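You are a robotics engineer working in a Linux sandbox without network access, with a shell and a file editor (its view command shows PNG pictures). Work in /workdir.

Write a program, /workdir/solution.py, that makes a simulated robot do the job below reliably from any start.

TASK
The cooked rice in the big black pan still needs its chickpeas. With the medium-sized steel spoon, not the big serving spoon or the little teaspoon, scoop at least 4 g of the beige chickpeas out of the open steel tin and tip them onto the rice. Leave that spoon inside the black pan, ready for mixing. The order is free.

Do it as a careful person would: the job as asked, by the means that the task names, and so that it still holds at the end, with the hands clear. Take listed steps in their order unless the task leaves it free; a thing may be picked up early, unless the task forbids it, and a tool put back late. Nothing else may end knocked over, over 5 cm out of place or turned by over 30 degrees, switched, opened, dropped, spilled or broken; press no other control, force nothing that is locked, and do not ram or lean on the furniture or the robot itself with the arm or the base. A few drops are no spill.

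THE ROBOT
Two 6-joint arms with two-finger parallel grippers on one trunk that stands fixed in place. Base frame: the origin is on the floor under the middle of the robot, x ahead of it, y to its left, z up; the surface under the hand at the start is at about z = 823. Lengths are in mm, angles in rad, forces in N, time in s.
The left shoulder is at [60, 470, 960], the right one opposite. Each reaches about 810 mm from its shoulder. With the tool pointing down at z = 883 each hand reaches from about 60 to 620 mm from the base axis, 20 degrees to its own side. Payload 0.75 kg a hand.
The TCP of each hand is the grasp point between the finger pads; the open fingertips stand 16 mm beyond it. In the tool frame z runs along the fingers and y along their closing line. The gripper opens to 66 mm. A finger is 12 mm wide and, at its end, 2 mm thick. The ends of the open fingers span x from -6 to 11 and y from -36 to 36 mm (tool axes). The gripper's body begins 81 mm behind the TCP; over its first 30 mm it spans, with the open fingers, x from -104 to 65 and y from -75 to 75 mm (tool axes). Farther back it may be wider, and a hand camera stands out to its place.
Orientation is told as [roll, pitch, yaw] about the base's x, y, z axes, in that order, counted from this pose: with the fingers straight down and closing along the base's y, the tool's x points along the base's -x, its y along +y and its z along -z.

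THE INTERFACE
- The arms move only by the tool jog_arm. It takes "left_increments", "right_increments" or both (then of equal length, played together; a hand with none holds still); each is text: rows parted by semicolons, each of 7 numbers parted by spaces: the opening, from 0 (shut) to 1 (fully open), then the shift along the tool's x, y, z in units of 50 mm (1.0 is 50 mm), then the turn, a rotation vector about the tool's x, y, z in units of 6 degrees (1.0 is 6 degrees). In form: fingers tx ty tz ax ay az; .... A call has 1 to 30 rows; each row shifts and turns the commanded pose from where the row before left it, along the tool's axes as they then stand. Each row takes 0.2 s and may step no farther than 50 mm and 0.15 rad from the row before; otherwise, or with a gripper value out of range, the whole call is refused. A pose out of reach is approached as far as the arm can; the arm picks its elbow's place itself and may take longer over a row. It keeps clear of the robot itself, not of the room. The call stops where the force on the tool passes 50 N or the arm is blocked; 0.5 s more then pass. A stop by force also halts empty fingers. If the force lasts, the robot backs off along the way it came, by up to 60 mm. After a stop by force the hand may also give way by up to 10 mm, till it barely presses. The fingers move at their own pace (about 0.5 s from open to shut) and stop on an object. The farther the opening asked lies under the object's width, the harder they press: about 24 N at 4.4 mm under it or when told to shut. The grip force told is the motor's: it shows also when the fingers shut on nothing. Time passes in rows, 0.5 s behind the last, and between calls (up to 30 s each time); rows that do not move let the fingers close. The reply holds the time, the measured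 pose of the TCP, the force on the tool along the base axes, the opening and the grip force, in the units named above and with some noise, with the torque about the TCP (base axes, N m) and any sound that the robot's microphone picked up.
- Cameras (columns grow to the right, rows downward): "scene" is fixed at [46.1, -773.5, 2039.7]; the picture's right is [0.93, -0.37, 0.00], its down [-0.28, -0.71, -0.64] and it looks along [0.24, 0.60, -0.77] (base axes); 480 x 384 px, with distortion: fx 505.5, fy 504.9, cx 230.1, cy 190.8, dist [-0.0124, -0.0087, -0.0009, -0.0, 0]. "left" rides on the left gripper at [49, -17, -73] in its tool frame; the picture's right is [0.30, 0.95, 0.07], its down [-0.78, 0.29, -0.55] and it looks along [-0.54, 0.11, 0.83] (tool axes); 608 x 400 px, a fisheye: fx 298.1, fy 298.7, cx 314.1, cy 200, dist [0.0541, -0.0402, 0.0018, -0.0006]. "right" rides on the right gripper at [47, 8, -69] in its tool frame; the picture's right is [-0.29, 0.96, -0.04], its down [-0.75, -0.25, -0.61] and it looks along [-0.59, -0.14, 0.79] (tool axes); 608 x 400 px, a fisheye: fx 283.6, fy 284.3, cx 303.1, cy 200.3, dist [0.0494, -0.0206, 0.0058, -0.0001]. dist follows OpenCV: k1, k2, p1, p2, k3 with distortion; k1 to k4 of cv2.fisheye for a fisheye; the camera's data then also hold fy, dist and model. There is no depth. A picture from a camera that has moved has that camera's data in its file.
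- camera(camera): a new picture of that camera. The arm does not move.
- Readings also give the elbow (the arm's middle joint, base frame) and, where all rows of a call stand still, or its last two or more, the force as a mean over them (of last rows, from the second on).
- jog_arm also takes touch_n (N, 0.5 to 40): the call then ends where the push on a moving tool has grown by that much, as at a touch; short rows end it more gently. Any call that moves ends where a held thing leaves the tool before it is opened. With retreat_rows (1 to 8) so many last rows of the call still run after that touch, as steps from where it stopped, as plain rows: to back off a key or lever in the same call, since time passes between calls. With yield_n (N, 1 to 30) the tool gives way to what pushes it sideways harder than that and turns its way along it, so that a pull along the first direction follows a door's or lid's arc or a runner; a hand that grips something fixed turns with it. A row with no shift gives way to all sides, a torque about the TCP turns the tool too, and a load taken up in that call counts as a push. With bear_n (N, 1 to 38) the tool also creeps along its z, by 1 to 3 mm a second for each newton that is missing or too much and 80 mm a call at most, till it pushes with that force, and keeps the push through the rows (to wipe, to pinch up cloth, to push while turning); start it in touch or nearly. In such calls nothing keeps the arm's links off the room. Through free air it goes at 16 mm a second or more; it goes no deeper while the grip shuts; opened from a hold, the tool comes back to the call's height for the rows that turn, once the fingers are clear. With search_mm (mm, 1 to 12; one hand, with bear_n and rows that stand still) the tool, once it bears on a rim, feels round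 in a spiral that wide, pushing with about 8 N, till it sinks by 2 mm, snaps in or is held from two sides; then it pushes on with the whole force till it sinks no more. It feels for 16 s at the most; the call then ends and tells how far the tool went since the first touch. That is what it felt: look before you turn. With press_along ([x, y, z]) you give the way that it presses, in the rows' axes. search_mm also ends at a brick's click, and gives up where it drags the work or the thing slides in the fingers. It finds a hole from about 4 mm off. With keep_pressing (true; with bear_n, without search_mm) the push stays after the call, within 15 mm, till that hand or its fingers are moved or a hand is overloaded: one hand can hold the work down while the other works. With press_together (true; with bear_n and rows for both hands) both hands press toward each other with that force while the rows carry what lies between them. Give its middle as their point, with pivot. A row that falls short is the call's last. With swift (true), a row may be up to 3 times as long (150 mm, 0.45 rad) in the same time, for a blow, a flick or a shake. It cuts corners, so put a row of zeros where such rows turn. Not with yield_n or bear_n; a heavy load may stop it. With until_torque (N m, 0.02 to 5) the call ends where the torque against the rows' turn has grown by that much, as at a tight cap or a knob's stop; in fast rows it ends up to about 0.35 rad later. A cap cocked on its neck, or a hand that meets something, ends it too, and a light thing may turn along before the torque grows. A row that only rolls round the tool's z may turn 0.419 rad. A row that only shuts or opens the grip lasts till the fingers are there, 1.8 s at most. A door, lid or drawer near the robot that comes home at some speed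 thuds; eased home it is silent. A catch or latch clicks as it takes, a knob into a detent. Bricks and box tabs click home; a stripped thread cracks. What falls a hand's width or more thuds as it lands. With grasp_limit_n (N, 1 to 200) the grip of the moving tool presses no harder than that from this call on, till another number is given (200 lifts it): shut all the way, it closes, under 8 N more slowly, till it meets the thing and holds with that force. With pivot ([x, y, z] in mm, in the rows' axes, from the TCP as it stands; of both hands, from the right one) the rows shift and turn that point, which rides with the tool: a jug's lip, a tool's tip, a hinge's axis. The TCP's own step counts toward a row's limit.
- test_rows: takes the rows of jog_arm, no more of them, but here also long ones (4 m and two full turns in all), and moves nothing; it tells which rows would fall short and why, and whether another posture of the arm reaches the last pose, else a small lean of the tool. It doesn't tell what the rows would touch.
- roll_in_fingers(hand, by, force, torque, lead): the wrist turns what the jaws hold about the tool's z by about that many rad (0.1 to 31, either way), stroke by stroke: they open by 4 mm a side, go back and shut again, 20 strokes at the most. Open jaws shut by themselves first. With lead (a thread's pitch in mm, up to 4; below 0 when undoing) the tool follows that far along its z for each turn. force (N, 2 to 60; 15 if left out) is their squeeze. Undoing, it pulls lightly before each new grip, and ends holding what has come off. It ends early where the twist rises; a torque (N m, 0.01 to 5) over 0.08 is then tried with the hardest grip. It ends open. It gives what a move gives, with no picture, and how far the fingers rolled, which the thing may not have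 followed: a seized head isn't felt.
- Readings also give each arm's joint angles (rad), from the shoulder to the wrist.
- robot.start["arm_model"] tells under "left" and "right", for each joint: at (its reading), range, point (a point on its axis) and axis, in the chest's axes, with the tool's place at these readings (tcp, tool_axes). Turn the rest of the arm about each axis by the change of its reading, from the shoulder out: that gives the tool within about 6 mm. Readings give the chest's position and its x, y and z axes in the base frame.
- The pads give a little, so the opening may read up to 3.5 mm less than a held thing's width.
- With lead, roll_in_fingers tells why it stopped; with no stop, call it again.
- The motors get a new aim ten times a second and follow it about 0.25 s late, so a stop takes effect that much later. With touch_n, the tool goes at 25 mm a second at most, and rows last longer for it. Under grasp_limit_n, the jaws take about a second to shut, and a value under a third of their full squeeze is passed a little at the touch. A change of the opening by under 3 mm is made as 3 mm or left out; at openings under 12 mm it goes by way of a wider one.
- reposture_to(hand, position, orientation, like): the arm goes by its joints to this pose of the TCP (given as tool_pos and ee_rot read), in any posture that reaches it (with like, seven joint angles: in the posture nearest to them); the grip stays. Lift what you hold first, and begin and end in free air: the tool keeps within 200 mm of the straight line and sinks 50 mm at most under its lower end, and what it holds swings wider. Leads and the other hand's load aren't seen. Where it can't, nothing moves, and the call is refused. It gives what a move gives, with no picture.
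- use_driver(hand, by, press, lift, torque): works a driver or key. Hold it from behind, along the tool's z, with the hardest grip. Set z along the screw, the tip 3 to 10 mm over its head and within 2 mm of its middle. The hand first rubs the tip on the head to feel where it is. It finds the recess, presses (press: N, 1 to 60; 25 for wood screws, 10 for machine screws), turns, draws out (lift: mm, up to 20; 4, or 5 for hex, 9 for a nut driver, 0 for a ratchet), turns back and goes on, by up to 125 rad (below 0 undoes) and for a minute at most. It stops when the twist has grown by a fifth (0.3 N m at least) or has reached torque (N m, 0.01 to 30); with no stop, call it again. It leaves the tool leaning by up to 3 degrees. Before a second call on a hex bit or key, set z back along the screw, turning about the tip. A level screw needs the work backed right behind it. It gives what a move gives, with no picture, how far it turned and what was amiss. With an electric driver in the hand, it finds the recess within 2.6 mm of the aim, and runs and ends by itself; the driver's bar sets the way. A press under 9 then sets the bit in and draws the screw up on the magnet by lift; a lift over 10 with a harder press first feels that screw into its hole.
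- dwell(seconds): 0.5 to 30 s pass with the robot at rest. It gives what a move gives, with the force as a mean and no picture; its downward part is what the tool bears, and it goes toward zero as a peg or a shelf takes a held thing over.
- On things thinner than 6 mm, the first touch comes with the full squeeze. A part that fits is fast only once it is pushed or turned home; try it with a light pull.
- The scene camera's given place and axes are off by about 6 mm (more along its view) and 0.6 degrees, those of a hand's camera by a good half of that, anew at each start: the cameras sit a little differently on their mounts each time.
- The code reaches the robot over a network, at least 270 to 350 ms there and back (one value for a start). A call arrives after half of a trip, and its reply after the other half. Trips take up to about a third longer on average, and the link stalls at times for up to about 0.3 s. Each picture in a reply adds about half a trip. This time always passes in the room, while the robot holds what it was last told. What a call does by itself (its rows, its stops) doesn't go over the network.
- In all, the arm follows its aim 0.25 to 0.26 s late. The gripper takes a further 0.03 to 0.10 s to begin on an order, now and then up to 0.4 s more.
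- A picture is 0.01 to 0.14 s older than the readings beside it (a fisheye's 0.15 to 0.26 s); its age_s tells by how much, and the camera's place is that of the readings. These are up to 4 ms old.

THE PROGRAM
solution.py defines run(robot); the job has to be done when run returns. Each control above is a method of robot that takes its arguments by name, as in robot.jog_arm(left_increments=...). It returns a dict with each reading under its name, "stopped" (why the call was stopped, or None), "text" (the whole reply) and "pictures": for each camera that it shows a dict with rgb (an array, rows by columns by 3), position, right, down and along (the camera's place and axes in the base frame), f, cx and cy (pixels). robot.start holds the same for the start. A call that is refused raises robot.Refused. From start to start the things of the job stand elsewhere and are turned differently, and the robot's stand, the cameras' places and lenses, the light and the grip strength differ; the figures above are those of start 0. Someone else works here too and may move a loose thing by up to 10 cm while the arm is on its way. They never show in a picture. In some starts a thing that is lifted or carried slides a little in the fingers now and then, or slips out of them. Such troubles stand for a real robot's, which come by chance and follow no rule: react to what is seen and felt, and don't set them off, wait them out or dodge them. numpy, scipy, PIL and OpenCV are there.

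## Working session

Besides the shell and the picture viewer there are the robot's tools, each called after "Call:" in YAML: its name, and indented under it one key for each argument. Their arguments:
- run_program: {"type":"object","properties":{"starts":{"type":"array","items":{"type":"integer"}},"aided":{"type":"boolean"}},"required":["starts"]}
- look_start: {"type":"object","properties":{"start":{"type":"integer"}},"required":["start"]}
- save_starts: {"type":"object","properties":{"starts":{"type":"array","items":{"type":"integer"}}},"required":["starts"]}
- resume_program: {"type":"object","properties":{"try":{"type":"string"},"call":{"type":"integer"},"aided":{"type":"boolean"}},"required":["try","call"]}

Start 0 reads:
t: 0.0
left_tool_pos: [282.0, 215.4, 1123.4]
left_ee_rot: [0.007, 0.004, 0.0]
left_wrist_force: [-0.1, 0.6, -0.6]
left_torque: [0.0, 0.05, 0.02]
left_opening: 66.0
left_finger_force: 0.0
left_joint angles: [0.855, -0.045, 0.0, 1.414, -0.002, 1.782, 0.853]
left_elbow: [89.8, 436.1, 1262.0]
right_tool_pos: [300.2, -469.6, 1157.2]
right_ee_rot: [0.002, 0.01, 0.005]
right_wrist_force: [-0.6, 0.1, 0.0]
right_torque: [-0.04, 0.05, -0.03]
right_opening: 66.0
right_finger_force: 0.0
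right_joint angles: [0.002, -0.335, 0.0, 1.588, 0.002, 1.901, -0.005]
right_elbow: [17.0, -470.1, 1262.9]
chest position: [-0.1, -0.2, 960.0]
chest axes: [[1.0, 0.0, 0.0], [0.0, 1.0, 0.0], [0.0, 0.0, 1.0]]
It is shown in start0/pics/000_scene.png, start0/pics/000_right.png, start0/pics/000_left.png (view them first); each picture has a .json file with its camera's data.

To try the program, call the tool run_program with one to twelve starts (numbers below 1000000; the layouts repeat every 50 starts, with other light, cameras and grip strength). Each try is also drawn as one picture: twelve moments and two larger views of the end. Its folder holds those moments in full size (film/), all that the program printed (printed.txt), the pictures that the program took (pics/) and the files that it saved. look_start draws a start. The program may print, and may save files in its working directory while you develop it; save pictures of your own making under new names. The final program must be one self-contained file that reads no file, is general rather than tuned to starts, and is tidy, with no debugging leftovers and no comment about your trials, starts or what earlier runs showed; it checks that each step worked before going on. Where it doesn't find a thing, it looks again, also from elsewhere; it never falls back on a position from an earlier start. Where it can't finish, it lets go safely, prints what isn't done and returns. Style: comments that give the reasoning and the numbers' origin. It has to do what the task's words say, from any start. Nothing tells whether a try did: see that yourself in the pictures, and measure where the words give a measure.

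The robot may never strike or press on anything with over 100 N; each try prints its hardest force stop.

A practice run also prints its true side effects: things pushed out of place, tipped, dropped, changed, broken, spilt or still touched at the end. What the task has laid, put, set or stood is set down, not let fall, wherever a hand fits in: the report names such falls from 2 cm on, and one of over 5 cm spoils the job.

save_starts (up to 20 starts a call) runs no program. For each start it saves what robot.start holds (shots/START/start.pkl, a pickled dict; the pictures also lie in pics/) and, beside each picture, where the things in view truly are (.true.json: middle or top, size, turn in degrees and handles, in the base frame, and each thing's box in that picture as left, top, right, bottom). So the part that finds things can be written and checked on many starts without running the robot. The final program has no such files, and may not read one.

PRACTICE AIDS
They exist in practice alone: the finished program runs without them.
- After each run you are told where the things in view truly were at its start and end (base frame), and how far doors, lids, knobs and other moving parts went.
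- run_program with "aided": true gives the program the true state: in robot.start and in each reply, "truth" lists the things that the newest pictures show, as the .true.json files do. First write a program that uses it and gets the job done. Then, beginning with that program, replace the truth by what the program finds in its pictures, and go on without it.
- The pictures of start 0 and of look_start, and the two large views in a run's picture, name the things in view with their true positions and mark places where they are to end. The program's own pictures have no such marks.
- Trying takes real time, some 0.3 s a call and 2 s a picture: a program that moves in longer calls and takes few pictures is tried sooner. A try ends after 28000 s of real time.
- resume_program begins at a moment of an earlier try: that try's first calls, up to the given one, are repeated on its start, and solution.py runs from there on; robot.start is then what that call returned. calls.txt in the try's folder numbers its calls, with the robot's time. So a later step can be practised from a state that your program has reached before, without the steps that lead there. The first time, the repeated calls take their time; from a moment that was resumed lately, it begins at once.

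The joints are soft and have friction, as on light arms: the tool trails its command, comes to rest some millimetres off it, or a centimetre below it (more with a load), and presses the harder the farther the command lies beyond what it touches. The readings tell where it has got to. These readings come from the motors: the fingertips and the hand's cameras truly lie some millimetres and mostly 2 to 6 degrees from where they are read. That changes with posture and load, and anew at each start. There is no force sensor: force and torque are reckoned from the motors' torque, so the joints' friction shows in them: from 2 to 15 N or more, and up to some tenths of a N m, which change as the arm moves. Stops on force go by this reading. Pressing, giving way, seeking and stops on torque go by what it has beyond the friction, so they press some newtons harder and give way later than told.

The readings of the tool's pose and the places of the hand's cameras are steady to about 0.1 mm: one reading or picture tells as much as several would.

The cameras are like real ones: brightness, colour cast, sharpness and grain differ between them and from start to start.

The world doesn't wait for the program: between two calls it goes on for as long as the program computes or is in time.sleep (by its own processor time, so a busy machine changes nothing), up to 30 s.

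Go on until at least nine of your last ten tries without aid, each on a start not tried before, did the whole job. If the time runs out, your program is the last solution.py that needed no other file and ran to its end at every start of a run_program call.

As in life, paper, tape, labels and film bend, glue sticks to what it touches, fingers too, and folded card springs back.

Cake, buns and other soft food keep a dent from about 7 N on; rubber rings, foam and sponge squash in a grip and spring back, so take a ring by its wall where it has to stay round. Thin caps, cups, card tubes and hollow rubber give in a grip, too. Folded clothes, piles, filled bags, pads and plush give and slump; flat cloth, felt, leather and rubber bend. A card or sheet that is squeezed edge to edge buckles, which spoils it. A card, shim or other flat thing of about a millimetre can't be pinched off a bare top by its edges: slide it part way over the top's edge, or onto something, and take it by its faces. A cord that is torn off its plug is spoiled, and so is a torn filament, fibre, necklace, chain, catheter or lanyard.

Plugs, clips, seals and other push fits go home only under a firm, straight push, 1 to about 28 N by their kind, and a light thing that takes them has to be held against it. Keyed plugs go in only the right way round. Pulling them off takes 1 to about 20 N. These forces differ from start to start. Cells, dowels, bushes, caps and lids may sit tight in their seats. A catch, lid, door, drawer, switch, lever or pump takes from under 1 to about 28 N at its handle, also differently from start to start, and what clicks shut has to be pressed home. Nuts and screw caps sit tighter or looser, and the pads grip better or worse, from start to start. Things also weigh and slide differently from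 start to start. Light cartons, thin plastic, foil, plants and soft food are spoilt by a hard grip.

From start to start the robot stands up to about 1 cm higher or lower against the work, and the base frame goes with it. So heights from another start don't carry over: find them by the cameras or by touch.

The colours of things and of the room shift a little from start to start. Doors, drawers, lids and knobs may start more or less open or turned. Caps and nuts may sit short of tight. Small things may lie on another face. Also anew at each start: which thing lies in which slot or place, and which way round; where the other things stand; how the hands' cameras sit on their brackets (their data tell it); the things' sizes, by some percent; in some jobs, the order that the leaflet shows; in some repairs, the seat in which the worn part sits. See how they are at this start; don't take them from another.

```bash
cd /workdir; ls -laR . | head -50; for f in start0/pics/*.json; do echo $f; cat $f; echo; done; nproc; free -g; python3 -c "import cv2,numpy,scipy;print(cv2.__version__,numpy.__version__,scipy.__version__)"; pip list 2>/dev/null
```

```text
.:
total 16
drwxr-xr-x  4 agent agent 4096 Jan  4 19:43 .
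drwxr-xr-x 22 root  root  4096 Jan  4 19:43 ..
drwxr-xr-x  2 agent agent 4096 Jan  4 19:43 pics
drwxr-xr-x  3 agent agent 4096 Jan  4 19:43 start0

./pics:
total 8
drwxr-xr-x 2 agent agent 4096 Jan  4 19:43 .
drwxr-xr-x 4 agent agent 4096 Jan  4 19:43 ..

./start0:
total 12
drwxr-xr-x 3 agent agent 4096 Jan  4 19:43 .
drwxr-xr-x 4 agent agent 4096 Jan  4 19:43 ..
drwxr-xr-x 2 agent agent 4096 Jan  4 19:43 pics

./start0/pics:
total 984
drwxr-xr-x 2 agent agent   4096 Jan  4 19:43 .
drwxr-xr-x 3 agent agent   4096 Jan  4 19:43 ..
-rw-r--r-- 1 agent agent    273 Jan  1  1970 000_left.json
-rw-r--r-- 1 agent agent 333290 Jan  1  1970 000_left.png
-rw-r--r-- 1 agent agent    270 Jan  1  1970 000_right.json
-rw-r--r-- 1 agent agent 308895 Jan  1  1970 000_right.png
-rw-r--r-- 1 agent agent    273 Jan  1  1970 000_scene.json
-rw-r--r-- 1 agent agent 336218 Jan  1  1970 000_scene.png
start0/pics/000_left.json
{"position": [233.4, 198.3, 1196.2], "right": [-0.301, 0.9515, -0.0629], "down": [0.7851, 0.2847, 0.5501], "along": [0.5414, 0.1162, -0.8327], "f": 298.1, "cx": 314.1, "cy": 200.0, "fy": 298.7, "dist": [0.0541, -0.0402, 0.0018, -0.0006], "model": "fisheye", "age_s": 0.231}
start0/pics/000_right.json
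{"position": [254.1, -461.4, 1226.9], "right": [0.2813, 0.959, 0.037], "down": [0.7626, -0.2468, 0.598], "along": [0.5826, -0.14, -0.8006], "f": 283.6, "cx": 303.1, "cy": 200.3, "fy": 284.3, "dist": [0.0494, -0.0206, 0.0058, -0.0001], "model": "fisheye", "age_s": 0.185}
start0/pics/000_scene.json
{"position": [46.1, -773.5, 2039.7], "right": [0.9291, -0.3699, 0.0], "down": [-0.2835, -0.712, -0.6424], "along": [0.2376, 0.5968, -0.7664], "f": 505.5, "cx": 230.1, "cy": 190.8, "fy": 504.9, "dist": [-0.0124, -0.0087, -0.0009, -0.0, 0], "model": "radial", "age_s": 0.128}
2
               total        used        free      shared  buff/cache   available
Mem:               3           0           3           0           0           3
Swap:              0           0           0
4.12.0 2.3.5 1.16.1
```

View /workdir/start0/pics/000_scene.png

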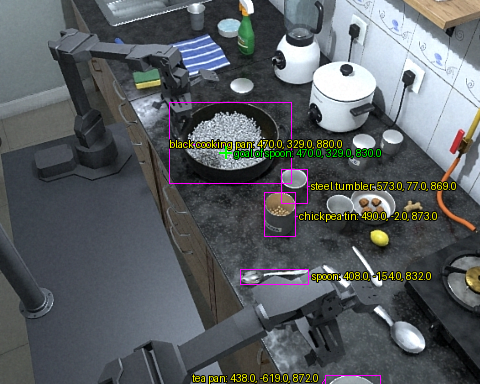

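View /workdir/start0/pics/000_right.png

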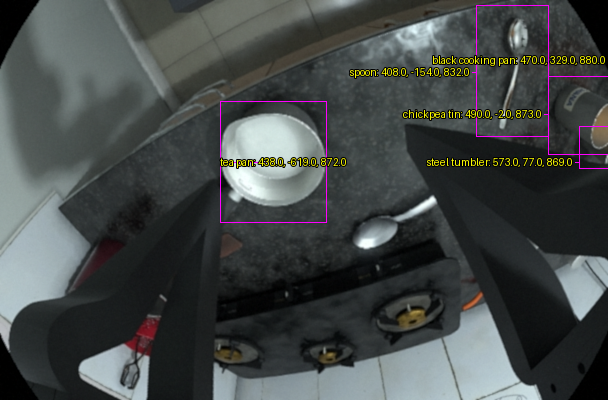

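View /workdir/start0/pics/000_left.png

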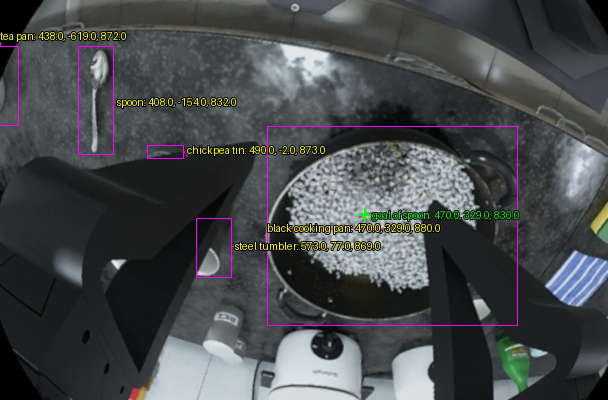

